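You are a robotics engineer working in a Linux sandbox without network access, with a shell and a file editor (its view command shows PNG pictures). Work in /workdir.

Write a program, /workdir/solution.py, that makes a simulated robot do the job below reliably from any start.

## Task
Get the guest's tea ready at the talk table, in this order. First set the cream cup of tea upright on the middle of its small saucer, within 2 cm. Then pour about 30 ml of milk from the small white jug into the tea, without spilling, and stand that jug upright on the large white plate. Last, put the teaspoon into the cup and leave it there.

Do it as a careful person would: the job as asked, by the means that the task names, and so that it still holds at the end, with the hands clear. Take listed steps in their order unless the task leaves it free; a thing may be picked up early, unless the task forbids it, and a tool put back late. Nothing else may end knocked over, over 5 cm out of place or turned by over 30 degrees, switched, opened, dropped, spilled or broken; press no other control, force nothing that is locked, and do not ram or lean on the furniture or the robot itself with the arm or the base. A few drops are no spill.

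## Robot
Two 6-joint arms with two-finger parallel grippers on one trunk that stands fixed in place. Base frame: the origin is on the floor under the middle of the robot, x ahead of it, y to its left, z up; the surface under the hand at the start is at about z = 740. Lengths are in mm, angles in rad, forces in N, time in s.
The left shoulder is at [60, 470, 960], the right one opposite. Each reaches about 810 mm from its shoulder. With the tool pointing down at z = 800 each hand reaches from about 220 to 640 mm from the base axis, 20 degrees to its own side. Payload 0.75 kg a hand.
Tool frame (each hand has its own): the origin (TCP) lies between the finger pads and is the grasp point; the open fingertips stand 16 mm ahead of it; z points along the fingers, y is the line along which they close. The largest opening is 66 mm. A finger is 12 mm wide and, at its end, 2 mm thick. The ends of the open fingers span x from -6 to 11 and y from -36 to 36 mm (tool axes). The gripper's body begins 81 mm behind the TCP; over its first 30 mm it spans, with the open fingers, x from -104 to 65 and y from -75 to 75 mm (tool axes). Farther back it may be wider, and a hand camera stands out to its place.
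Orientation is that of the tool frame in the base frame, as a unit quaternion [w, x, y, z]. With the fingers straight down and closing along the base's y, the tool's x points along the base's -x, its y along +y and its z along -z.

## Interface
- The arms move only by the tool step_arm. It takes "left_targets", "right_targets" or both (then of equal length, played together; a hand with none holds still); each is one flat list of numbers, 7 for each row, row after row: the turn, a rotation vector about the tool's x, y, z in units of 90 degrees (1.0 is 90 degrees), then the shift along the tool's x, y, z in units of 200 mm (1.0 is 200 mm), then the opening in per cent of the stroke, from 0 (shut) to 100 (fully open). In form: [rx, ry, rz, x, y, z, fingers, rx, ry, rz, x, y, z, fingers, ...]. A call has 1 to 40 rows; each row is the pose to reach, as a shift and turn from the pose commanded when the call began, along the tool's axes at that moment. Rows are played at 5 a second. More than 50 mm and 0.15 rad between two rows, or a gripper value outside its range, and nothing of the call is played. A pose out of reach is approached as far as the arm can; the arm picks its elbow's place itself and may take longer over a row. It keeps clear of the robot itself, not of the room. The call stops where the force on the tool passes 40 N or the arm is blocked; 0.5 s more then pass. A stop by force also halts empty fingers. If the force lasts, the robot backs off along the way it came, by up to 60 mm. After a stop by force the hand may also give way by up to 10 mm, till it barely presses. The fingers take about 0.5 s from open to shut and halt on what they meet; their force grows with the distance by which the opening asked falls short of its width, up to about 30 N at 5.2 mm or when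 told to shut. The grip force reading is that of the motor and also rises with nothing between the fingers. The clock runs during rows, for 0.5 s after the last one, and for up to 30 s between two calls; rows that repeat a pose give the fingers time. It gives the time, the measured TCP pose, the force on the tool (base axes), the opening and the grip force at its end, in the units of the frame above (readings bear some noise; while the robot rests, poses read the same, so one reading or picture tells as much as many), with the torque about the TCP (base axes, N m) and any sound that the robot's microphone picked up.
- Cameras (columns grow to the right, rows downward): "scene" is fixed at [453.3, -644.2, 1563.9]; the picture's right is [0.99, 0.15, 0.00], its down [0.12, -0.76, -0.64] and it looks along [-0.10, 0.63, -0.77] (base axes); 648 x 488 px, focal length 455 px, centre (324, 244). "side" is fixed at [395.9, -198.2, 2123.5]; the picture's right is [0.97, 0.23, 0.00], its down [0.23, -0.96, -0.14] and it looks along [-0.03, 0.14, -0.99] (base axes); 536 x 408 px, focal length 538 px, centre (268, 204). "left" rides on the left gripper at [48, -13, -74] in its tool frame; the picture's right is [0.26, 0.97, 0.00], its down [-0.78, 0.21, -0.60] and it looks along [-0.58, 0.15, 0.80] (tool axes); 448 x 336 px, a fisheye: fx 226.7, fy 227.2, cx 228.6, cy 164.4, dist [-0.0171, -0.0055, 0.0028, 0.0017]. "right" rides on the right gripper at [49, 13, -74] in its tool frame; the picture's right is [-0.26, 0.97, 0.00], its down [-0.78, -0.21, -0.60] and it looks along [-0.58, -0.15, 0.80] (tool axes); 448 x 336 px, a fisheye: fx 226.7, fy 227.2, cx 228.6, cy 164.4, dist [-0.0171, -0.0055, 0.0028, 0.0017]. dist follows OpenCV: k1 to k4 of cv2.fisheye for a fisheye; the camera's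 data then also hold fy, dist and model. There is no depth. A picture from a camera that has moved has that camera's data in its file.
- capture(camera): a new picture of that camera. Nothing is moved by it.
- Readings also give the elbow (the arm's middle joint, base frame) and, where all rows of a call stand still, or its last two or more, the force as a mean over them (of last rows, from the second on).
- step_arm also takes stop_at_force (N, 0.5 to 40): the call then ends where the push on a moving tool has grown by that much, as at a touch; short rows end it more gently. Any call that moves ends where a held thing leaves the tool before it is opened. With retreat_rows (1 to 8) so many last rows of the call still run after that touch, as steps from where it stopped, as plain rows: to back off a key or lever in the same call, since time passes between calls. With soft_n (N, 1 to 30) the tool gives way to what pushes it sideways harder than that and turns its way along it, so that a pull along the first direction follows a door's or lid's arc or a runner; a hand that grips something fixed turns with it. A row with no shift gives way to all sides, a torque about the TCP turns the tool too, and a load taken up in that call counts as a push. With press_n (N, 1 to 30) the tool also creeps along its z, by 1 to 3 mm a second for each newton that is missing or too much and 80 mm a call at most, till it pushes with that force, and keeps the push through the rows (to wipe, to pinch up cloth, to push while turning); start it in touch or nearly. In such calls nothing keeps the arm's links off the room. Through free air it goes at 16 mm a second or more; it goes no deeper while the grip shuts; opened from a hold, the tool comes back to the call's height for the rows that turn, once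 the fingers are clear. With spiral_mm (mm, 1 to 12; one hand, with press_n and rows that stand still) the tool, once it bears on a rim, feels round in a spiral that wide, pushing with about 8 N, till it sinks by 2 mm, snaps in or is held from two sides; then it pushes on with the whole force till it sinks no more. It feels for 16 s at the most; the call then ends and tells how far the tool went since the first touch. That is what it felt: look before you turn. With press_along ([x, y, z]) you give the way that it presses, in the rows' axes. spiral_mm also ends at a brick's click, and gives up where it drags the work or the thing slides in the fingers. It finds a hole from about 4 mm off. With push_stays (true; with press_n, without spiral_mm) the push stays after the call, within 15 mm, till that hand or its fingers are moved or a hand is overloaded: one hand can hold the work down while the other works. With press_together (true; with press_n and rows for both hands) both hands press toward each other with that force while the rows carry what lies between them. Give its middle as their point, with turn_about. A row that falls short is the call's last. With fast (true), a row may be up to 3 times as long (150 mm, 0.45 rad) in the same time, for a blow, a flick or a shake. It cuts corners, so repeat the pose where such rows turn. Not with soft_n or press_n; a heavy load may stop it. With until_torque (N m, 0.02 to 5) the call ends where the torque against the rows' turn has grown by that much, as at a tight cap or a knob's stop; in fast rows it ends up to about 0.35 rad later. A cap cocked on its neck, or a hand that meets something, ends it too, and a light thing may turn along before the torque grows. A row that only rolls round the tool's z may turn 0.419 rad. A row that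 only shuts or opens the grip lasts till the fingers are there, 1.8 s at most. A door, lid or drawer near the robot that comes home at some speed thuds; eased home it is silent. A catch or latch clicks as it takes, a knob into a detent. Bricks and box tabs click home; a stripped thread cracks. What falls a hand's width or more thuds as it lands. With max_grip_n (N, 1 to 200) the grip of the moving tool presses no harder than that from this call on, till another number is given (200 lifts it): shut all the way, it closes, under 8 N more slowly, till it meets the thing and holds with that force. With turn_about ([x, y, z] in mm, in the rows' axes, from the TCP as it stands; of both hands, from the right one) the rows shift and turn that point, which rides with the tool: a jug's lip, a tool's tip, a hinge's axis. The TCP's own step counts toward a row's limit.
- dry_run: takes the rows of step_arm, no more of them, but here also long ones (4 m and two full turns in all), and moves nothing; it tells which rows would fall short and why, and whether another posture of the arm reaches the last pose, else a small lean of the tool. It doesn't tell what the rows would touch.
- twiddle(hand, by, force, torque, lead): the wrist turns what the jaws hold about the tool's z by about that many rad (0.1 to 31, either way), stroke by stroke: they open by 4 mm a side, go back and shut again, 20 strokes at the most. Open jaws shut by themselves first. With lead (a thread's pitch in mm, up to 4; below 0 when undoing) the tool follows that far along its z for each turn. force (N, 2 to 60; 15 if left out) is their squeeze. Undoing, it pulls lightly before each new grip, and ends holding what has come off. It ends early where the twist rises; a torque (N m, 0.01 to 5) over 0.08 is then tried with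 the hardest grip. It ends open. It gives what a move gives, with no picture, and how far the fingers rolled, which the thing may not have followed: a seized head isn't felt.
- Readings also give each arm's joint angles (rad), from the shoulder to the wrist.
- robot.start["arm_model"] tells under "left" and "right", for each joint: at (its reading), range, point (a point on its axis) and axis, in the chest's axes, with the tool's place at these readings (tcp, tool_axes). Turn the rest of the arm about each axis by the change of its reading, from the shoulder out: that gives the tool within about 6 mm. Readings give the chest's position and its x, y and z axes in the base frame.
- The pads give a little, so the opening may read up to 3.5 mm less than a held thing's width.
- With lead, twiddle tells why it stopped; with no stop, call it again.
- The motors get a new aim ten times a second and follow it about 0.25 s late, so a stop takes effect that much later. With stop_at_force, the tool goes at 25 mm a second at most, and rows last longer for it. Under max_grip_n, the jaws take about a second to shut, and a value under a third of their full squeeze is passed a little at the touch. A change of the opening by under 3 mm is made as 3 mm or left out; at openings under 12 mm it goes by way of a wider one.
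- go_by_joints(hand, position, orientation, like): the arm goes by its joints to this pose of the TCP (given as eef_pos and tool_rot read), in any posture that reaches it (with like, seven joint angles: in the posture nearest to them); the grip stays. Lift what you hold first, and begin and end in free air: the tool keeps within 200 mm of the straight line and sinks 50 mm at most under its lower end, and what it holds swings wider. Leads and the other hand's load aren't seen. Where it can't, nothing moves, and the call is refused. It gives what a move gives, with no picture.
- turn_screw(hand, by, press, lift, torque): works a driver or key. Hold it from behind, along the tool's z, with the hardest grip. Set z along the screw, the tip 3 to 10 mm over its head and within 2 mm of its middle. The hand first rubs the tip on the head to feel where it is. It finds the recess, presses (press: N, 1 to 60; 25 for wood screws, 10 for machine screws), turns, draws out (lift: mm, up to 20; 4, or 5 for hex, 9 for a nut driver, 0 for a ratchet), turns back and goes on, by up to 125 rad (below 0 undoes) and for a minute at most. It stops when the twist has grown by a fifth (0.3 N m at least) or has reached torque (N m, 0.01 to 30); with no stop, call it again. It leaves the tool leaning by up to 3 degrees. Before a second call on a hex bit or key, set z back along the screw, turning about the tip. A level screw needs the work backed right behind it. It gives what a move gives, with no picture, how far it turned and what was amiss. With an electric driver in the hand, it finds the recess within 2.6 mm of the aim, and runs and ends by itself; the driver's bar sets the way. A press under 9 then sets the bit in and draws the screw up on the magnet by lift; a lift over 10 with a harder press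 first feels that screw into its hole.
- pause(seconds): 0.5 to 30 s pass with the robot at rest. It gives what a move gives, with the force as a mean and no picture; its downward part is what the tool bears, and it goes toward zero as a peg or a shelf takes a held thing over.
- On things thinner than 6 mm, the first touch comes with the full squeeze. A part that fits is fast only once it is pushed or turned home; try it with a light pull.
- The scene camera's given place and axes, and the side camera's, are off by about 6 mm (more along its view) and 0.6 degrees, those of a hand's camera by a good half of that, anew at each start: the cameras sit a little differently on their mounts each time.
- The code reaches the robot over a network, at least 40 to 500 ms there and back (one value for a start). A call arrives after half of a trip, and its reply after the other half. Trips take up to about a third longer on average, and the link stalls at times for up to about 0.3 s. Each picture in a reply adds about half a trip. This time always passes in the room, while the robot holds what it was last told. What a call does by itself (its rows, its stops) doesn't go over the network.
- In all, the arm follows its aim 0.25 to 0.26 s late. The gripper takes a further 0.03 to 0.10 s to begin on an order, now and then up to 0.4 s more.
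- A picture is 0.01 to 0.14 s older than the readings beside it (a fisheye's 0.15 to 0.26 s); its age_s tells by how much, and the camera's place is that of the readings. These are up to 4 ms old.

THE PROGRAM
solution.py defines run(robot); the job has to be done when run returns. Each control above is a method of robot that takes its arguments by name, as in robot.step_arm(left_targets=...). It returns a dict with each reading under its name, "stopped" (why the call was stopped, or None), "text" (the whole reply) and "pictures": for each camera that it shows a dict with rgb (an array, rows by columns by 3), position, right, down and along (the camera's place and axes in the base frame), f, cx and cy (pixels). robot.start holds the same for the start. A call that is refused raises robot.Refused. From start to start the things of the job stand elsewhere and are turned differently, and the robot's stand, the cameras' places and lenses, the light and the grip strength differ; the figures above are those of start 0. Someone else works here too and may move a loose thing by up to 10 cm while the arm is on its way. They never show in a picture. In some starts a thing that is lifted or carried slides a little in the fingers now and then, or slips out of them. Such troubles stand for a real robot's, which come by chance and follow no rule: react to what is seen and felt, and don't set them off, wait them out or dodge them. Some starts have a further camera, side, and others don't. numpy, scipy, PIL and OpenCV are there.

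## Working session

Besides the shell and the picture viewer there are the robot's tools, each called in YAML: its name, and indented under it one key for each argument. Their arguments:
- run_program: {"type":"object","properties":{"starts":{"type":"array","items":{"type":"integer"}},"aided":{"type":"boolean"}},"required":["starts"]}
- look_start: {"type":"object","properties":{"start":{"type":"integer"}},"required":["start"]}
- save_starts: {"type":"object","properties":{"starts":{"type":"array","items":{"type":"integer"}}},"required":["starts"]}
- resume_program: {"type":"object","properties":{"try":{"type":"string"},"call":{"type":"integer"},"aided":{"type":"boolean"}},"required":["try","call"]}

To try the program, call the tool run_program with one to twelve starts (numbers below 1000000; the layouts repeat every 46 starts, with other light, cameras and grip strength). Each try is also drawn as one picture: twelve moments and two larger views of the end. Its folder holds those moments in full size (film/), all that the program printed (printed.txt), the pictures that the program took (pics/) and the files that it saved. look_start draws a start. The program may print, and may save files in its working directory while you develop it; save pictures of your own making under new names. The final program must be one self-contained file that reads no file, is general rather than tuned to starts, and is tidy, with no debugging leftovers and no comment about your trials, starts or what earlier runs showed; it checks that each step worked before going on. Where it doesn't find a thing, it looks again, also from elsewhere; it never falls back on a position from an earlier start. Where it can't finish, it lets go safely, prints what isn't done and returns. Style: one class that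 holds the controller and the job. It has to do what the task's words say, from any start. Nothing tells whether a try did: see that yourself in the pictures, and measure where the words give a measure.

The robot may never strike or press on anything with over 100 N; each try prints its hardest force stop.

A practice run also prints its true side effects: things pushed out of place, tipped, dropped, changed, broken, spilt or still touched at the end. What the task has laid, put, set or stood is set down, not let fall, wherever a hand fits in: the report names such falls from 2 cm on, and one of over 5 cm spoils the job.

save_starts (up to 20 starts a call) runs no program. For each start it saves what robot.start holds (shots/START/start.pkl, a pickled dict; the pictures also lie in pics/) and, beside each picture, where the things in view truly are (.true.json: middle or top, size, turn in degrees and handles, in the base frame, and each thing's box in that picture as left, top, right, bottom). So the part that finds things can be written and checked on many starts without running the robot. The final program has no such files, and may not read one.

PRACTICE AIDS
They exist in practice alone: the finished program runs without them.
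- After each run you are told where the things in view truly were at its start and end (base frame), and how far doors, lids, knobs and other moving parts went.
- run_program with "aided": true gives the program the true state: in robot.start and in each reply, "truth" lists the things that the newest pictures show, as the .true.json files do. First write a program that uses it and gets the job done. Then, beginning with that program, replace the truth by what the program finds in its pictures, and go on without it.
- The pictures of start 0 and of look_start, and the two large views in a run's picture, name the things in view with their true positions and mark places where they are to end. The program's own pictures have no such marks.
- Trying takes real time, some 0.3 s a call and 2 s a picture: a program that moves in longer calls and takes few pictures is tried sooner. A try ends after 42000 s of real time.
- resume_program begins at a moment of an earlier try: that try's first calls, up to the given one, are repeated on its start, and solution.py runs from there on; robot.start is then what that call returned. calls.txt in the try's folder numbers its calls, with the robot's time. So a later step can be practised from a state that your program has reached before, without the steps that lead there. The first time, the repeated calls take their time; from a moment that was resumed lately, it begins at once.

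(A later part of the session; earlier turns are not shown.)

```bash
cd /workdir && cat src/e_estimate.py src/e_find.py
```

```text
# ---------------------------------------------------------------- the controller and the job

class Hitch(Exception):
    """A step went wrong and may be tried again."""


class Unfinished(Exception):
    """The job cannot go on."""


def spread(turn, shift):
    """Standard deviations of a pose, from degrees and mm."""
    return np.r_[np.broadcast_to(turn, 3) * DEG, np.broadcast_to(shift, 3)]


JOINT_ERROR = np.array([1.5, 0.9, 0.8, 2.6, 1.6, 2.2]) * DEG
JOINT_PLAY = np.array([0.12, 0.12, 0.15, 0.2, 0.2, 0.25]) * DEG
REVERSAL_SCATTER = np.array([0.9, 2.5, 1.5, 0.5, 0.5, 0.3])
BALANCED = np.array([0, 0.75, 0.45, 0, 0, 0])
STANDING = spread([0.05, 0.05, 8], [8, 8, 0.2])
HELD_MATCH, MATCH, FOUND, SURE = 0.28, 0.38, 0.44, 0.65
SHOWN, NEAR, RELAY_RISK = 0.3, 14.0, 30
HANDLED = "cup", "jug"
MILK, ML_PER_MM, ML_PER_RAD = 30.0, 4.7, 6.5 / DEG
WORK_AREA = (200, -440), (800, 330)
LOOKOUTS = np.array([[370, 60, TABLE], [400, -220, TABLE], [540, 120, TABLE], [580, -200, TABLE]])
CLEAR_AREA = (335, -310), (690, 210)
FREE_SPOTS = np.stack(grid(np.arange(340, 581, 40), np.arange(-140, 141, 40), [TABLE]), 1)


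class TeaService:
    def __init__(self, robot):
        self.robot, self.reading, self.random = robot, robot.start, np.random.default_rng(0)
        self.shapes = dict(cup=cup_shape(TEA_LEVEL), saucer=dish_shape(64.8, 16.3, 0.35),
                           jug=jug_shape(), plate=dish_shape(98.0, 19.5, 1.3),
                           spoon=spoon_shape(), glass=glass_shape())
        self.fixed = [name for name in ("scene", "side") if name in robot.start["pictures"]]
        names = [*self.shapes, *(f"{name} camera" for name in [*self.fixed, *HANDS]),
                 *(f"{hand} {part}" for hand in HANDS for part in ("error", "play"))]
        self.slot = {name: slice(6 * i, 6 * i + 6) for i, name in enumerate(names)}
        self.cov = np.zeros((6 * len(names),) * 2)
        self.value, self.parent, self.arms, self.views = {}, {}, {}, {}
        self.tea_before, self.poured, self.deepest = None, 0.0, DRY_TILT + 12 * DEG
        self.setbacks = self.dead_ends = 0
        self.empty = {name: [] for name in self.shapes}
        for name in self.fixed:
            self.assume(f"{name} camera", stated_pose(robot.start["pictures"][name]), spread(0.5, 5))
        for hand in HANDS:
            mount = inverse(self.read_pose(hand)) @ stated_pose(robot.start["pictures"][hand])
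            self.assume(f"{hand} camera", mount, spread(0.28, 2.8), hand)
            self.assume(f"{hand} error", np.zeros(6), JOINT_ERROR)
            self.assume(f"{hand} play", np.zeros(6), JOINT_PLAY)
            self.arms[hand] = Record(command=self.read_pose(hand), way=np.ones(6), lag=np.zeros((2, 6)),
                                     strength=MOMENT_EASY, grip=100.0, load=0.0,
                                     taken=None, way_back=None)

    # ------------------------------------------------------------ readings and the estimate

    def read_pose(self, hand):
        w, x, y, z = self.reading[f"{hand}_tool_rot"]
        return pose(Rotation.from_quat([x, y, z, w]).as_matrix(), self.reading[f"{hand}_eef_pos"])

    def read_joints(self, hand):
        return np.delete(self.reading[f"{hand}_joint angles"], 2)

    def width(self, hand):
        return self.reading[f"{hand}_grip_width"]

    def joint_error(self, hand):
        return self.value[f"{hand} error"] + self.value[f"{hand} play"]

    def joints(self, hand):
        return self.read_joints(hand) + self.joint_error(hand)

    def known(self):
        return [name for name in self.shapes if name in self.value]

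    def held_by(self, hand):
        return [name for name in self.known() if self.parent[name] == hand]

    def holder(self, name):
        return self.parent.get(name)

    def assume(self, name, value, deviation, parent=None):
        slot = self.slot[name]
        self.value[name], self.parent[name] = value, parent
        self.cov[slot] = self.cov[:, slot] = 0
        self.doubt(name, deviation)

    def doubt(self, name, deviation):
        self.cov[self.slot[name], self.slot[name]] += np.diag(deviation ** 2)

    def doubt_grip(self, name, turn, shift):
        """A held thing may have swung about the pads and slid between them."""
        lever = np.eye(6)
        lever[3:, :3] = np.cross(np.eye(3), self.value[name][:3, 3]).T
        lever = lever * spread([turn, 1.3 * turn, turn], [shift, 0.4 * shift, shift])
        self.cov[self.slot[name], self.slot[name]] += lever @ lever.T

    def belief(self):
        return dict(self.value), dict(self.parent), self.cov.copy()

    def believe(self, belief):
        self.value, self.parent, self.cov = dict(belief[0]), dict(belief[1]), belief[2].copy()

    @contextmanager
    def supposing(self, name, value=None, parent=None):
        """Try out a place for the thing; the estimate is as before afterwards."""
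        belief = self.belief()
        if value is not None:
            self.assume(name, value, STANDING, parent)
        try:
            yield
        finally:
            self.believe(belief)

    def fade_play(self, hand, travel):
        """What is known of the joints' play holds less, the farther each has turned."""
        slot, kept = self.slot[f"{hand} play"], np.exp(-(np.abs(travel) + norm(travel)) / 0.4)
        self.value[f"{hand} play"] = self.value[f"{hand} play"] * kept
        self.cov[slot] *= kept[:, None]
        self.cov[:, slot] *= kept
        self.doubt(f"{hand} play", JOINT_PLAY * np.sqrt(1 - kept ** 2))
        self.doubt(f"{hand} error", 0.03 * JOINT_ERROR * np.sqrt(np.abs(travel)))

    def locate(self, name):
        """Pose of a hand, camera or thing, and its motion about the origin per state error."""
        motion = np.zeros((6, len(self.cov)))
        if name is None:
            return np.eye(4), motion
        if name in HANDS:
            T, axes, points = arm_frames(name, self.joints(name))
            for part in ("error", "play"):
                motion[:, self.slot[f"{name} {part}"]] = np.c_[axes, np.cross(points, axes)].T
            return T, motion
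        base, motion = self.locate(self.parent[name])
        T, R = base @ self.value[name], base[:3, :3]
        motion[:, self.slot[name]] = np.block([[R, 0 * R], [np.cross(T[:3, 3], R.T).T, R]])
        return T, motion

    def where(self, name):
        return self.locate(name)[0]

    def correct(self, prior, change):
        for name, value in prior.items():
            step = change[self.slot[name]]
            self.value[name] = value + step if value.ndim == 1 else nudged(value, step)

    # ------------------------------------------------------------ seeing

    def view_of(self, camera, picture):
        """The picture prepared for matching, blind where the robot is in the way."""
        view = make_view(camera, picture)
        eye, blind = self.where(f"{camera} camera"), np.zeros(view.grey.shape, np.uint8)
        for hand in HANDS:
            parts = [apply(self.where(hand), part) for part in finger_parts(self.width(hand), 6)]
            if hand != camera:
                parts += arm_parts(hand, self.joints(hand))
            for part in parts:
                ahead = part[unit(part - eye[:3, 3]) @ eye[:3, 2] > 0.15]
                if len(ahead) > 2:
                    hull = cv2.convexHull(project(picture, eye, ahead).round().astype(np.int32))
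                    cv2.fillConvexPoly(blind, hull, 1)
        view.blind = cv2.dilate(blind, np.ones((9, 9), np.uint8)) > 0
        if "dist" in picture:
            v, u = np.indices(blind.shape)
            view.blind |= np.hypot(u - picture["cx"], v - picture["cy"]) > 1.03 * picture["f"]
        return view

    def visible_line(self, view, name, place, eye, spacing):
        """The part of a thing's outline that the view can show, and what share that is."""
        line = outline(self.shapes[name], place, view.picture, eye, spacing)
        seen = in_sight(view, line.uv) & (unit(line.points - eye[:3, 3]) @ eye[:3, 2] > 0.2)
        for other in {"cup", "jug", "glass"} & set(self.known()) - {name}:
            frame = inverse(self.where(other))
            seen &= ~behind(self.shapes[other], apply(frame, line.points),
                            apply(frame, eye[:3, 3]), 2)
        return part_of(line, seen), seen.mean() if seen.size else 0.0

    def shown(self, view, name, place):
        return self.visible_line(view, name, place, self.where(f"{view.name} camera"), 3.0)[1]

    def sightings(self, view, names, spacing=3.0):
        """Expected outlines in the view, each with its pixels' motion per state error."""
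        eye, eye_motion = self.locate(f"{view.name} camera")
        lines = {}
        for name in names:
            if name == "fingers":
                place, motion = self.locate(view.name)
                line = outline(finger_shape(self.width(view.name)), place, view.picture, eye)
                line = part_of(line, in_sight(view, line.uv))
            else:
                place, motion = self.locate(name)
                line = self.visible_line(view, name, place, eye, spacing)[0]
            if len(line.uv) * spacing > 24:
                slopes = pixel_slopes(view.picture, eye, line)
                line.motion = (np.concatenate([np.cross(line.points[:, None], slopes), slopes], -1)
                               @ (motion - eye_motion))
                lines[name] = line
        return lines

    def search(self, view, names, prior, root):
        """The state error, in standard deviations, that best lays the outlines on edges."""
        found, scatter = np.zeros(root.shape[1]), None
        for stage in range(9):
            lines = self.sightings(view, names, 5.0).values()
            if not lines:
                break
            uv, normal, polarity, motion = [np.concatenate([vars(line)[key] for line in lines])
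                                            for key in ("uv", "normal", "polarity", "motion")]
            weight = np.concatenate([np.full(len(line.uv), min(0.8, 25 / len(line.uv)))
                                     for line in lines])
            motion = motion @ root
            across = np.einsum("nc,nck->nk", normal, motion) / np.sqrt(len(uv))
            if scatter is None:
                _, size, ways = np.linalg.svd(across, full_matrices=False)
                scatter = 1.2 * ways[size > 0.2]
            blurred = np.linalg.norm(across @ scatter.T)
            if blurred < 0.5:
                break
            reach = min([5, 4, 3, 3, 2, 2, 1, 1, 1][stage], int(0.5 * blurred + 0.8))
            steps = self.random.standard_normal((2500, len(scatter))) @ scatter
            steps[0] = 0
            guesses = uv + (steps @ motion.reshape(-1, len(found)).T).reshape(len(steps), -1, 2)
            score = (edge_support(view, reach, guesses, normal, polarity) @ weight
                     - 0.25 * norm(found + steps) ** 2)
            best = steps[np.argsort(-score)[:40]]
            found = found + best[:5].mean(0)
            scatter = (best - best[:5].mean(0)) * np.sqrt(1.3 / len(best))
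            self.correct(prior, root @ found)
        return found

    def fit(self, view, names, search=True):
        """Update the estimate with these things' outlines; tells how well each one matched."""
        size, ways = np.linalg.eigh(self.cov)
        root = ways[:, size > 1e-12] * np.sqrt(size[size > 1e-12])
        prior = dict(self.value)
        found = self.search(view, names, prior, root) if search else np.zeros(root.shape[1])
        for reach, leniency in ((3.5, 0.65), (3, 0.8), (2.5, 1), (2, 1), (2, 1)):
            information, pull, match = np.eye(len(found)), np.zeros(len(found)), {}
            for name, line in self.sightings(view, names).items():
                offset, clear = nearest_edges(view, line.uv, line.normal, line.polarity, reach)
                weight = clear / (1 + (2 * offset / reach) ** 2) ** 2
                match[name] = weight.sum() / (len(weight) + 6)
                if match[name] > leniency * (HELD_MATCH if self.holder(name) else MATCH):
                    across = np.einsum("nc,nck->nk", line.normal, line.motion) @ root
                    weighted = across.T * weight * min(0.6, 50 / len(weight))
                    information += weighted @ across
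                    pull += weighted @ (offset + across @ found)
            found = np.linalg.solve(information, pull)
            self.correct(prior, root @ found)
        self.cov = root @ np.linalg.solve(information, root.T)
        return match

    def scan(self, view, name, corner, far_corner, step, yaws, z):
        """The spots of a grid, and the edge support of the thing at each yaw and spot."""
        eye, shape = self.where(f"{view.name} camera"), self.shapes[name]
        spots = np.stack(grid(*[np.arange(a, b, step) for a, b in zip(corner, far_corner)], [z]), 1)
        tile = np.clip(0.15 * (eye[2, 3] - z), 25, 100)
        tiles = np.unique(spots // tile, axis=0, return_inverse=True)[1].ravel()
        scores = np.zeros((len(yaws), len(spots)))
        for members in (tiles == i for i in range(tiles.max() + 1)):
            middle = spots[members].mean(0)
            distance = norm(middle - eye[:3, 3])
            if (middle - eye[:3, 3]) @ eye[:3, 2] < 0.35 * distance:
                continue
            reach = int(np.clip(round(0.6 * step * view.picture["f"] / distance), 1, 5))
            lines = [outline(shape, pose(rot_z(yaw), middle), view.picture, eye, 3.0 + reach)
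                     for yaw in yaws]
            size = np.mean([len(line.uv) for line in lines]) + 10
            for i, line in enumerate(lines):
                slopes = pixel_slopes(view.picture, eye, line).reshape(-1, 3)
                moved = ((spots[members] - middle) @ slopes.T).reshape(members.sum(), -1, 2)
                support = edge_support(view, reach, line.uv + moved, line.normal, line.polarity)
                scores[i, members] = support.sum(1) / size
        return spots, scores

    def match_at(self, view, name, place):
        line, share = self.visible_line(view, name, place, self.where(f"{view.name} camera"), 3.0)
        if len(line.uv) < 12 or share < SHOWN:
            return 0.0
        offset, clear = nearest_edges(view, line.uv, line.normal, line.polarity, 2.5)
        return (clear / (1 + (0.6 * offset) ** 2) ** 2).sum() / (len(clear) + 10)

    def candidates(self, view, name, corner, far_corner, z):
        """The likeliest places of the thing in that region, as (match, pose), best first."""
        turns = self.shapes[name].turns
        yaws = np.arange(0, 360, 15 if name == "spoon" else 90 if turns else 360) * DEG
        spots, scores = self.scan(view, name, corner, far_corner, 5, yaws, z)
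        for other in set(self.known()) - {name}:
            if self.parent[other] is None and abs(self.where(other)[2, 3] - z) < 3:
                apart = 0.8 * (max(self.shapes[name].radii) + max(self.shapes[other].radii))
                scores[:, norm(spots - self.where(other)[:3, 3]) < apart] = 0
        found = []
        while len(found) < 4 and scores.max() > 0.05:
            yaw, spot = yaws[scores.max(1).argmax()], spots[scores.max(0).argmax()]
            scores[:, norm(spots - spot) < 30] = 0
            for half, step, swings in ((9, 3, np.arange(0, 360, 10)), (3, 1, np.arange(-8, 9, 2))):
                tried = yaw + (swings if turns else swings[:1]) * DEG
                near, score = self.scan(view, name, spot[:2] - half, spot[:2] + half + 1, step, tried, z)
                yaw, spot = tried[score.max(1).argmax()], near[score.max(0).argmax()]
            place = pose(rot_z(yaw), spot)
            found.append((self.match_at(view, name, place), place))
        return sorted(found, key=lambda item: -item[0])

    def track_held(self, name, views):
        """Follow a held thing that has sagged or slid in the fingers."""
        def trial(turn):
            with self.supposing(name):
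                self.doubt_grip(name, turn, 0.4 * turn)
                return sum(self.fit(view, [name]).get(name, 0) for view in views), self.value[name]

        self.doubt_grip(name, 1, 0.5)
        match, grip = max(map(trial, (5, 10, 10, 15, 15, 20)), key=lambda result: result[0])
        if match > max(trial(0)[0] + 0.04 * len(views), HELD_MATCH):
            self.assume(name, grip, spread(1.5, 1.5), self.holder(name))

    def look(self, camera, after=0.5):
        """Update the estimate with a picture, unless nothing has moved since that camera's last."""
        if camera not in self.views:
            self.reading = self.robot.pause(seconds=after)
            view = self.view_of(camera, self.robot.capture(camera=camera)["pictures"][camera])
            for name in self.held_by(camera):
                self.track_held(name, [view])
            view.match = self.fit(view, self.known())
            self.views[camera] = view
        return self.views[camera]

    # ------------------------------------------------------------ finding

    def moved(self, name, place):
        """How far the thing is from place, a rad of turn counting as 40 mm where it shows."""
        twist = twist_between(place, self.where(name))
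        return norm(np.r_[twist[3:5], 40 * twist[2] * self.shapes[name].turns])

    def aim_handle(self, views, name):
        """Turn the cup or jug to where the views show its handle, if that is clearly elsewhere."""
        place, turns = self.where(name), np.arange(-180, 180, 3) * DEG
        spot, yaws = place[:2, 3], heading(place[:3, 0]) + turns
        proof = sum(self.scan(view, name, spot, spot + 1, 2, yaws, place[2, 3])[1][:, 0]
                    for view in views)
        if proof.max() > proof[np.abs(turns) < 10 * DEG].max() + 0.035 / len(views) ** 2:
            self.value[name] = place @ pose(rot_z(turns[proof.argmax()]))
            self.doubt(name, spread([0, 0, 5], 0))

    def find_in(self, views, name, region, z=TABLE):
        """Search the region, and take a place that fits clearly better than the estimate."""
        def score(place, handicap):
            with self.supposing(name, place):
                matches = [self.fit(view, [name]).get(name, 0.0) for view in views]
                return 0.7 * max(matches) + 0.3 * sum(matches) - handicap, matches, self.belief()

        def trial(place):
            handicap = 0.03 + 0.1 * sum(norm(place[:2, 3] - spot) < 25 for spot in self.empty[name])
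            if before is not None and norm((place - before)[:2, 3]) > NEAR:
                handicap += 0.1
            elif before is not None and name in HANDLED:
                place = pose(before[:3, :3], place[:3, 3])
            return score(place, handicap)

        before = self.value.get(name)
        stayed = 0.0 if before is None else score(None, 0)[0]
        results = [trial(place) for view in views
                   for match, place in self.candidates(view, name, *region, z)
                   if match > 0.25 and (before is None or self.moved(name, place) > 4)]
        results = [result for result in results if result[0] > stayed and max(result[1]) > FOUND]
        if results:
            _, matches, belief = max(results, key=lambda result: result[0])
            self.believe(belief)
            for view, match in zip(views, matches):
                view.match[name] = match
        if name in HANDLED and name in self.value and len(views) > 1:
            self.aim_handle(views, name)
        return bool(results)

    def confirm(self, name, *cameras):
        """Whether a camera shows the thing in its place. A new place takes a second camera."""
        for camera in cameras:
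            view, place = self.look(camera), self.where(name)
            if self.shown(view, name, place) > SHOWN:
                if view.match.get(name, 0) < SURE:
                    self.find_in([view], name, (place[:2, 3] - 125, place[:2, 3] + 125), place[2, 3])
                if view.match.get(name, 0) > MATCH:
                    if name in HANDLED:
                        self.aim_handle([view], name)
                    if self.moved(name, place) < NEAR:
                        return True
        return False

    def look_around(self):
        """Catch up with whatever has been moved on the table."""
        for name in self.known():
            if name != "glass" and not self.holder(name):
                self.confirm(name, *self.fixed)

    def forget(self, name):
        self.empty[name].append(self.value.pop(name)[:2, 3])

    def seek(self, name, *cameras):
        """Make sure of where a thing stands, if need be with a free hand's camera."""
        if name not in self.value:
            self.find_in([self.look(camera) for camera in self.fixed], name, WORK_AREA)
        elif self.confirm(name, *cameras, *self.fixed):
            return
        free = [hand for hand in HANDS if not self.held_by(hand)]
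        for turn, lookout in enumerate([*LOOKOUTS, *LOOKOUTS]):
            place = self.where(name) if name in self.value else pose(p=lookout)
            hands = sorted(free, key=lambda hand: norm(place[:3, 3] - shoulder(hand)))
            elevation = (45, 65, 55)[turn % 3] * DEG
            hand = next((hand for hand in hands if self.vantage(hand, place[:3, 3], elevation)), None)
            if not hand:
                continue
            seen = name in self.value and self.confirm(name, hand)
            if not seen and name in self.value and self.moved(name, place) < NEAR:
                self.forget(name)
            if name not in self.value:
                self.find_in([self.look(camera) for camera in (hand, *self.fixed)], name, WORK_AREA)
            self.park(hand)
            if seen:
                return
        raise Unfinished(f"the {name} was not found")

    def survey(self):
        """Find the things in the first pictures, then look again with the arms out of the way."""
        pictures = self.robot.start["pictures"]
        for hand in HANDS:
            self.fit(make_view(hand, pictures[hand]), ["fingers"])
        views = [self.view_of(camera, pictures[camera]) for camera in [*self.fixed, *HANDS]]
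        for name in ("plate", "cup", "saucer", "jug"):
            self.find_in(views[:1], name, WORK_AREA)
        for view in views:
            self.fit(view, self.known())
        for name in ("glass", "spoon", "plate", "cup", "saucer", "jug"):
            self.find_in(views, name, WORK_AREA)
        for hand in HANDS:
            self.park(hand)
        for name in self.shapes:
            if self.look(self.fixed[0]).match.get(name, 0) < FOUND:
                self.find_in([self.look(camera) for camera in self.fixed], name, WORK_AREA)
        for name in self.shapes:
            if name not in self.value and name != "glass":
                self.seek(name)
```

```bash
cd /workdir && cat src/f_motion.py src/g_plan.py
```

```text
    # ------------------------------------------------------------ moving

    def cloud(self, hand, path):
        """Points on the arm, its fingers and its load at each posture."""
        front = [apply(self.value[name], skin(self.shapes[name])) for name in self.held_by(hand)]
        front += finger_parts(6 if front else self.width(hand), 14)
        parts = arm_parts(hand, path) + [apply(tool_pose(hand, path), np.vstack(front))]
        return np.concatenate(parts, -2)

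    def clearance(self, hand, path, width=None, touching=()):
        """Least gap around the arm and its load at each posture.

        The load, or else the fingers, may meet the things named in touching, and the table.
        """
        T, held = tool_pose(hand, path), self.held_by(hand)
        parts = [np.concatenate(arm_parts(hand, path), -2),
                 apply(T, np.vstack(finger_parts(width or self.width(hand), 14)))]
        parts += [apply(T @ self.value[name], skin(self.shapes[name])) for name in held]
        gap = gap_to_room(np.concatenate(parts[:1] if touching else parts, -2)).min(-1)
        for name in set(self.known()) - set(held):
            points = np.concatenate(parts[:-1] if name in touching else parts, -2)
            place, wary = self.where(name), 12 if name == "glass" else 0
            near = norm(points - place[:3, 3]).min(-1) < 220
            gap[near] = np.minimum(gap[near],
                                   gap_to(self.shapes[name], place, points[near]).min(-1) - wary)
        return gap

    def send(self, hand, commands):
        """Play the commanded poses; an arm that stalls under a load is spared from then on."""
        arm = self.arms[hand]
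        for part in np.split(commands, range(40, len(commands), 40)):
            steps = inverse(arm.command) @ part
            rows = np.c_[rot_vector(steps[:, :3, :3]) / (90 * DEG), steps[:, :3, 3] / 200,
                         np.full(len(steps), arm.grip)]
            before = self.read_joints(hand)
            self.views.clear()
            try:
                self.reading = self.robot.step_arm(**{f"{hand}_targets": rows.ravel().tolist()})
            except self.robot.Refused as refusal:
                raise Hitch(f"the {hand} arm refused a move: {refusal}") from refusal
            self.fade_play(hand, self.read_joints(hand) - before)
            arm.command = part[-1]
            if self.reading["stopped"]:
                arm.command, moment = self.read_pose(hand), shoulder_moment(self.joints(hand), arm.load)
                if moment > MOMENT_EASY and self.width(hand) > 2:
                    arm.strength = min(arm.strength, moment - 1)
                raise Hitch(f"the {hand} arm stopped: {self.reading['stopped']}")

    def drive(self, hand, postures, learn=True):
        """Run through true postures, five a second, leading each joint by its known lag."""
        arm, at = self.arms[hand], self.read_joints(hand)
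        commands, moved = [solve_arm(hand, arm.command)], np.zeros(6, bool)
        for goal in postures - self.joint_error(hand):
            step = goal - at
            moves = np.abs(step) > 0.0012
            arm.way = np.where(moves, np.sign(step), arm.way)
            at, moved = np.where(moves, goal, at), moved | moves
            if stretched(goal, arm.load) and arm.way[1] * arm.way[2] < 0:
                idle = 1 if 2 * abs(step[1]) < abs(step[2]) else 2
                arm.way[idle], moved[idle] = -0.5 * np.sign(arm.way[idle]), True
            shares = lag_shares(arm.way)
            lag = (shares * (joint_lags(goal, arm.load) + arm.lag)).sum(0)
            command = np.where(moved, goal - lag, commands[-1])
            count = int(stride(hand, np.array([commands[-1], command]))[0] / 40) + 1
            commands += list(np.linspace(commands[-1], command, count + 1)[1:])
        self.send(hand, tool_pose(hand, np.array(commands[1:] + 3 * commands[-1:])))
        if learn:
            missed = (shares == 1) * moved * (self.read_joints(hand) - goal)
            arm.lag = np.clip(arm.lag + 0.8 * missed, -1.2 * DEG, 1.2 * DEG)

    def settle(self, hand, T, within):
        """Take out the remaining error, sparing joints that would have to turn back."""
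        weight = spread(1 / DEG ** 2, 1)
        for _ in range(4):
            here, axes, points = arm_frames(hand, self.joints(hand))
            miss = twist_between(here, T) * weight
            if norm(miss) < within:
                break
            effect = (np.c_[axes, np.cross(axes, here[:3, 3] - points)] * weight).T
            options = []
            for used in np.stack(grid(*[[0, 1]] * 6), 1):
                part = effect * used
                step = np.linalg.solve(part.T @ part + 400 * np.eye(6), part.T @ miss)
                scatter = np.where(step * self.arms[hand].way < 0, REVERSAL_SCATTER, 0.25) * used
                options.append((norm(miss - effect @ step) ** 2 + scatter @ scatter, step))
            step = min(options, key=lambda option: option[0])[1]
            if not step.any():
                break
            for leg in stairs(hand, self.joints(hand) + [0 * step, step], self.arms[hand].load):
                self.drive(hand, leg[1:])

    def relax(self, hand):
        """Command no more than bears the arm's weight, so that it does not creep on at rest."""
        arm, q = self.arms[hand], self.read_joints(hand)
        arm.way = BALANCED
        command = q - (lag_shares(arm.way) * joint_lags(q, arm.load)).sum(0)
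        self.send(hand, tool_pose(hand, np.linspace(solve_arm(hand, arm.command), command, 3)[1:]))

    def follow(self, hand, path, pace=35, within=3.0):
        """Follow a joint path at up to pace mm a row; within None ends it against something."""
        load = self.arms[hand].load
        if path_margin(path, load) < min(-0.07, joint_margin(self.joints(hand), load) - 0.02):
            raise Hitch(f"the way is out of the {hand} arm's reach")
        for leg in stairs(hand, path, load):
            run = np.r_[0, np.cumsum(stride(hand, leg) + 1e-6)]
            heaving = (shoulder_moment(leg[1:], load) > MOMENT_EASY) & (np.diff(leg[:, 1]) < 0)
            rows = int(1.57 * run[-1] / (min(pace, 7) if heaving.any() else pace)) + 2
            calls = rows // 34 + 1
            for call in range(calls):
                along = (call + eased(-(-rows // calls))[1:]) * run[-1] / calls
                self.drive(hand, resampled(leg, run, along), learn=within is not None)
        if within is not None:
            self.settle(hand, tool_pose(hand, path[-1]), within)
            if self.held_by(hand):
                self.relax(hand)

    def straight(self, hand, T, **options):
        self.follow(hand, solve_arm(hand, blend(self.where(hand), T)), **options)

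    def route(self, hand, goal):
        """A joint path to the goal posture whose gap to everything widens away from both ends."""
        def gaps(path):
            apart = other.query(self.cloud(hand, path)[:, ::2], distance_upper_bound=80)[0]
            return np.minimum(self.clearance(hand, path), apart.min(1) - 25)

        def exits(q):
            """Clear ways out of a posture: up, or first round and away from the other arm."""
            for swing, rise in zip(*grid([0, 0.3], [0, 50, 100, 160, 230])):
                turned = q - swing * np.eye(6)[0]
                path = np.vstack([np.linspace(q, turned, 6 if swing else 0), rising(hand, turned, rise)])
                gap = gaps(path)
                if gap.min() >= min(12, gap[0] - 2):
                    yield Record(path=path, gap=gap, length=rise + 500 * swing)

        other = cKDTree(self.cloud(other_than(hand), self.joints(other_than(hand))))
        best, least = None, np.inf
        for out, back in sorted(product(exits(self.joints(hand)), exits(goal)),
                                key=lambda ends: ends[0].length + ends[1].length):
            middle = np.linspace(out.path[-1], back.path[-1], 30)
            path = np.vstack([out.path, middle, back.path[::-1]])
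            gap = np.r_[out.gap, gaps(middle), back.gap[::-1]]
            run = np.r_[0, np.cumsum(norm(np.diff(tool_pose(hand, path)[:, :3, 3], axis=0)))]
            wanted = np.minimum(gap[0] + 0.4 * run, gap[-1] + 0.4 * (run[-1] - run)) - 3
            short = np.maximum(np.minimum(wanted, 40) - gap, 0).max()
            if short < least and gap.min() >= min(12, gap[0] - 2, gap[-1] - 2):
                best, least = path, short - 2
            if least < 0:
                break
        return best

    def travel(self, hand, T, within, otherwise=None):
        path = self.route(hand, solve_arm(hand, T))
        if path is None and otherwise is None:
            raise Hitch(f"the {hand} arm has no free way")
        self.follow(hand, otherwise if path is None else path, within=within)

    def carry_route(self, name, start, goal):
        """A clear joint path for a held thing from pose to pose; its risk grows with its height."""
        hand, grasp, load = self.holder(name), inverse(self.value[name]), GRASPS[name].mass
        ends = solve_arm(hand, np.array([start, goal]) @ grasp)
        needed = min(12, self.clearance(hand, ends, 12).min() - 2)
        easy, share = min(0.04, joint_margin(ends, load).min()) - 0.02, np.linspace(0, 1, 31)
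        hump = np.minimum(1, 6 * np.minimum(share, 1 - share))
        bow = np.outer(np.sin(np.pi * share), level(heading((goal - start)[:3, 3]) + np.pi / 2))
        heights, asides = [LIFT, 30, 38, 50, 85, 125, 170, 220], [0, -40, 40, -90, 90, -150, 150]
        detours = sorted(product(heights, asides), key=lambda detour: 5 * detour[0] + abs(detour[1]))
        turn = heading((goal @ inverse(start))[:3, 0])
        for spin in (turn, turn - np.copysign(2 * np.pi, turn)):
            direct = blend(start, pose(rot_z(-spin) @ goal[:3, :3], goal[:3, 3]), len(share))
            direct[:, :3, :3] = rot_z(spin * share) @ direct[:, :3, :3]
            for height, aside in detours:
                rise = np.maximum(TABLE + height - direct[:, 2, 3], 0) * hump
                places = lifted(shifted(direct, aside * bow), rise)
                path = solve_arm(hand, places @ grasp)
                if (places[:, 0, 3].min() > min(CLEAR_AREA[0][0], start[0, 3], goal[0, 3]) - 5
                        and joint_margin(path, load).min() >= easy
                        and np.abs(np.diff(path, axis=0)).max() < 0.5
                        and self.clearance(hand, path, 12).min() >= needed):
                    return Record(path=path, risk=max(height - 50, 0) * (name in HANDLED))
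        return None

    def set_grip(self, hand, width):
        arm = self.arms[hand]
        arm.grip = float(np.clip(width / 0.66, 0, 100))
        self.send(hand, np.array([arm.command] * 3))

    def withdraw(self, hand):
        """Draw the empty fingers up from whatever they are at, and open them."""
        if self.width(hand) < 55:
            self.follow(hand, rising(hand, self.joints(hand), 55), pace=9, within=10)
            self.set_grip(hand, 66)

    def park(self, hand):
        way_back, self.arms[hand].way_back = self.arms[hand].way_back, None
        self.withdraw(hand)
        if norm(twist_between(self.where(hand), parked(hand))) > 60:
            self.travel(hand, parked(hand), 25, way_back)

    # ------------------------------------------------------------ planning

    def ranked(self, costs):
        """Indices by rising cost; after each setback, other options get a chance."""
        return np.argsort(costs + self.random.uniform(0, 0.01 + 0.06 * self.setbacks, len(costs)))

    def viewpoints(self, hand, target, distances, elevation, others, marks):
        """Postures that show the target past the other arm's postures, the best first.

        Of the marks, given from the target with x along the view, most must be in sight.
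        """
        mount = self.value[f"{hand} camera"]
        azimuth, dip, roll, far = grid(np.arange(36) * 10 * DEG,
                                       elevation + np.array([-22, -18, -13, -7, 0, 8, 16]) * DEG,
                                       np.arange(8) * 45 * DEG, distances)
        sight, ray = pointing(azimuth, dip) @ rot_z(roll), unit(mount[:3, 2] + UP)
        R = sight @ rot(unit(np.cross(ray, UP)) * np.arccos(ray[2]))
        eyes = target - far[:, None] * sight[:, :, 2]
        q = solve_arm(hand, pose(R, eyes - R @ mount[:3, 3]))
        cost = (far / 60 + 4 * np.abs(dip - elevation) + 0.3 * np.abs(np.sin(roll))
                + 0.2 * np.abs(np.nan_to_num(q) - self.joints(hand)).sum(1) + stretched(q, 0.1))
        order = np.argsort(cost)
        obstacles = cKDTree(self.cloud(other_than(hand), others).reshape(-1, 3))
        for i in order[joint_margin(q[order]) > 0.02]:
            rays = np.linspace(apply(pose(rot_z(azimuth[i]), target), marks), eyes[i], 21)
            aside = obstacles.query(rays, distance_upper_bound=30)[0]
            shown = (aside > np.clip(0.09 * norm(rays - rays[0]), 8, 25)).all(0).mean()
            if shown > 0.6 and self.clearance(hand, q[[i]])[0] > 20:
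                apart = obstacles.query(self.cloud(hand, q[i]), distance_upper_bound=70)[0].min()
                if apart > 38:
                    yield Record(posture=q[i], risk=max(far[i] - 250, 0) / 3
                                 + 40 * max(0.85 - shown, 0) + max(60 - apart, 0) / 2)

    def tea_viewpoints(self, watcher, pour):
        far_wall = TEA_RADIUS * level(np.linspace(-36, 36, 9) * DEG) + (TEA_LEVEL - 76) * UP
        found = self.viewpoints(watcher, self.where("cup")[:3, 3] + 80 * UP,
                                [170, 205, 250, 300, 360, 430], 43 * DEG,
                                pour[POUR_TILTS > DRY_TILT - DEG], far_wall)
        return sorted(islice(found, 12), key=lambda viewpoint: viewpoint.risk)

    def go_to_any(self, hand, viewpoints):
        for viewpoint in islice(viewpoints, 12):
            path = self.route(hand, viewpoint.posture)
            if path is not None:
                self.follow(hand, path, within=12)
                self.arms[hand].way_back = path[::-1]
                return True
        return False

    def vantage(self, hand, target, elevation):
        return self.go_to_any(hand, self.viewpoints(hand, target, [260, 320, 400, 480], elevation,
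                                                    self.joints(other_than(hand)), [0 * UP]))

    def steps_of(self, goal, hand=None):
        """The goal's options in place.

        A pour leaves the watching hand room, spares a far arm and clears the cup's handle.
        """
        target = self.where(goal.on)
        place = target[:3, 3]
        if not goal.watched:
            return shifted(goal.steps, place)
        side = heading(goal.steps[:, -1, :3, 3]) - heading(shoulder(other_than(hand)) - place)
        steps, home = goal.steps[np.abs(wrap(side)) > 15 * DEG], (shoulder(hand) - place) * [1, 1, 0]
        across = steps[..., :3, 1]
        nearer = np.interp(norm(home), [630, 680], [0, 14]) * (across @ unit(home))
        off_handle = np.abs(wrap(heading(steps[..., :3, 3]) - heading(target[:3, 0])))
        higher = np.interp(off_handle, [22 * DEG, 42 * DEG], [12, 0])
        return lifted(shifted(steps, place + across * nearer[..., None]), higher)

    def way_to(self, name, start, goal, margin=-0.04, gap=2):
        """The easiest of the goal's options for a held thing: the path there, and its steps."""
        def way(i):
            views = self.tea_viewpoints(other_than(hand), q[i]) if goal.watched else [Record(risk=0)]
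            route = views and self.carry_route(name, start, steps[i, 0])
            if not route:
                return None
            strain = shoulder_moment(np.vstack([route.path, q[i]]), load).max() - self.arms[hand].strength
            return Record(path=route.path, steps=steps[i], goal=goal,
                          risk=route.risk + views[0].risk + 150 * max(strain, 0) ** 2)

        hand, grasp, load = self.holder(name), inverse(self.value[name]), GRASPS[name].mass
        steps = self.steps_of(goal, hand)
        q, ease = solve_arm(hand, steps @ grasp), reach_of(hand, steps, [grasp], load)[0]
        effort = np.abs(np.nan_to_num(q[:, 0] - solve_arm(hand, start @ grasp))).sum(1)
        return safest((way(i) for i in self.ranked(0.04 * effort - np.minimum(ease, 0.3))
                       if ease[i] > margin
                       and self.clearance(hand, q[i], 12, goal.touching).min() > gap), 6)

    def plan(self, name, *goals):
        """A hand and a grasp that take the standing thing through each goal in turn."""
        def tried(plan):
            with self.supposing(name, inverse(plan.hanging), plan.hand):
                start, plan.risk = descent[1], 0
                for goal in goals:
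                    way = self.way_to(name, start, goal, spare, 7 - self.dead_ends)
                    if not way:
                        return None
                    start, plan.risk = way.steps[0], plan.risk + way.risk
            return plan

        family, descent = GRASPS[name], lifted(self.where(name), [HOVER, LIFT, 0])
        plans, costs, spare = [], [], 0.04 - 0.02 * self.dead_ends
        for hand in HANDS:
            ease = reach_of(hand, descent[None], family.poses, family.mass)[:, 0]
            for goal in goals:
                reach = reach_of(hand, self.steps_of(goal, hand), family.hanging[ease > 0], family.mass)
                ease[ease > 0] = np.minimum(ease[ease > 0], reach.max(1) - spare)
            for i in np.flatnonzero(ease > 0):
                plans.append(Record(hand=hand, grasp=family.poses[i], hanging=family.hanging[i]))
                costs.append(family.costs[i] - min(ease[i], 0.3))
        return safest((tried(plan) for plan in map(plans.__getitem__, self.ranked(costs))
                       if self.clearance(plan.hand, solve_arm(plan.hand, descent @ plan.grasp),
                                         family.opening, [name]).min() > 8), 30)

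    def bare_table(self, name):
        """The goal of standing the thing anywhere on the free middle of the table."""
        gaps = np.min([gap_to(self.shapes[other], self.where(other), FREE_SPOTS + 15 * UP)
                       for other in self.known() if other != name], 0)
        spots = FREE_SPOTS[gaps > min(norm(skin(self.shapes[name])[:, :2]).max() + 15, gaps.max() - 1)]
        return goal_at(None, np.concatenate([shifted(ON_TABLE.steps, spot) for spot in spots]),
                       ON_TABLE.touching)

    def relay(self, name, goal):
        """The way, or else the plan, to a stop on the table from where a new grasp reaches the goal."""
        def ease(hand, steps):
            """How easily one grasp serves both each stop and these steps."""
            able = reach_of(hand, steps, family.hanging, family.mass).max(1, keepdims=True)
            return np.minimum(reach_of(hand, stops, family.poses[able[:, 0] > 0], family.mass),
                              able[able[:, 0] > 0]).max(0, initial=-1)

        def tried(i):
            stop = goal_at(None, stops[[i]], ON_TABLE.touching)
            with self.supposing(name, stops[i, -1]):
                onward = self.plan(name, goal)
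            there = onward and (self.way_to(name, here, stop) if holder else self.plan(name, stop))
            if there:
                there.risk += onward.risk
            return there

        family, holder, here = GRASPS[name], self.holder(name), self.where(name)
        stops = self.bare_table(name).steps
        arriving = ([reach_of(holder, stops, [inverse(self.value[name])], family.mass)[0]]
                    if holder else [ease(hand, here[None, None]) for hand in HANDS])
        leaving = [ease(hand, self.steps_of(goal, hand)) for hand in HANDS]
        both = np.minimum(np.minimum(np.max(arriving, 0), np.max(leaving, 0)), 0.25)
        order = self.ranked(norm(stops[:, -1, :3, 3] - here[:3, 3]) / 5000 - both)
        return safest(map(tried, order[both[order] > 0][::3]), 12)

    def or_relay(self, name, goal, direct, picks):
        """The direct way or plan, unless one by way of a stop is safer; each pick raises the bar."""
        worth = RELAY_RISK * (1 + picks)
        if not direct or direct.risk > worth:
            relay = self.relay(name, goal)
            if relay and (not direct or relay.risk + worth < direct.risk):
                return relay
        if not direct:
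            self.dead_ends = min(self.dead_ends + 1, 3)
            raise Hitch(f"no hand can take the {name} to the {goal.on}")
        return direct
```

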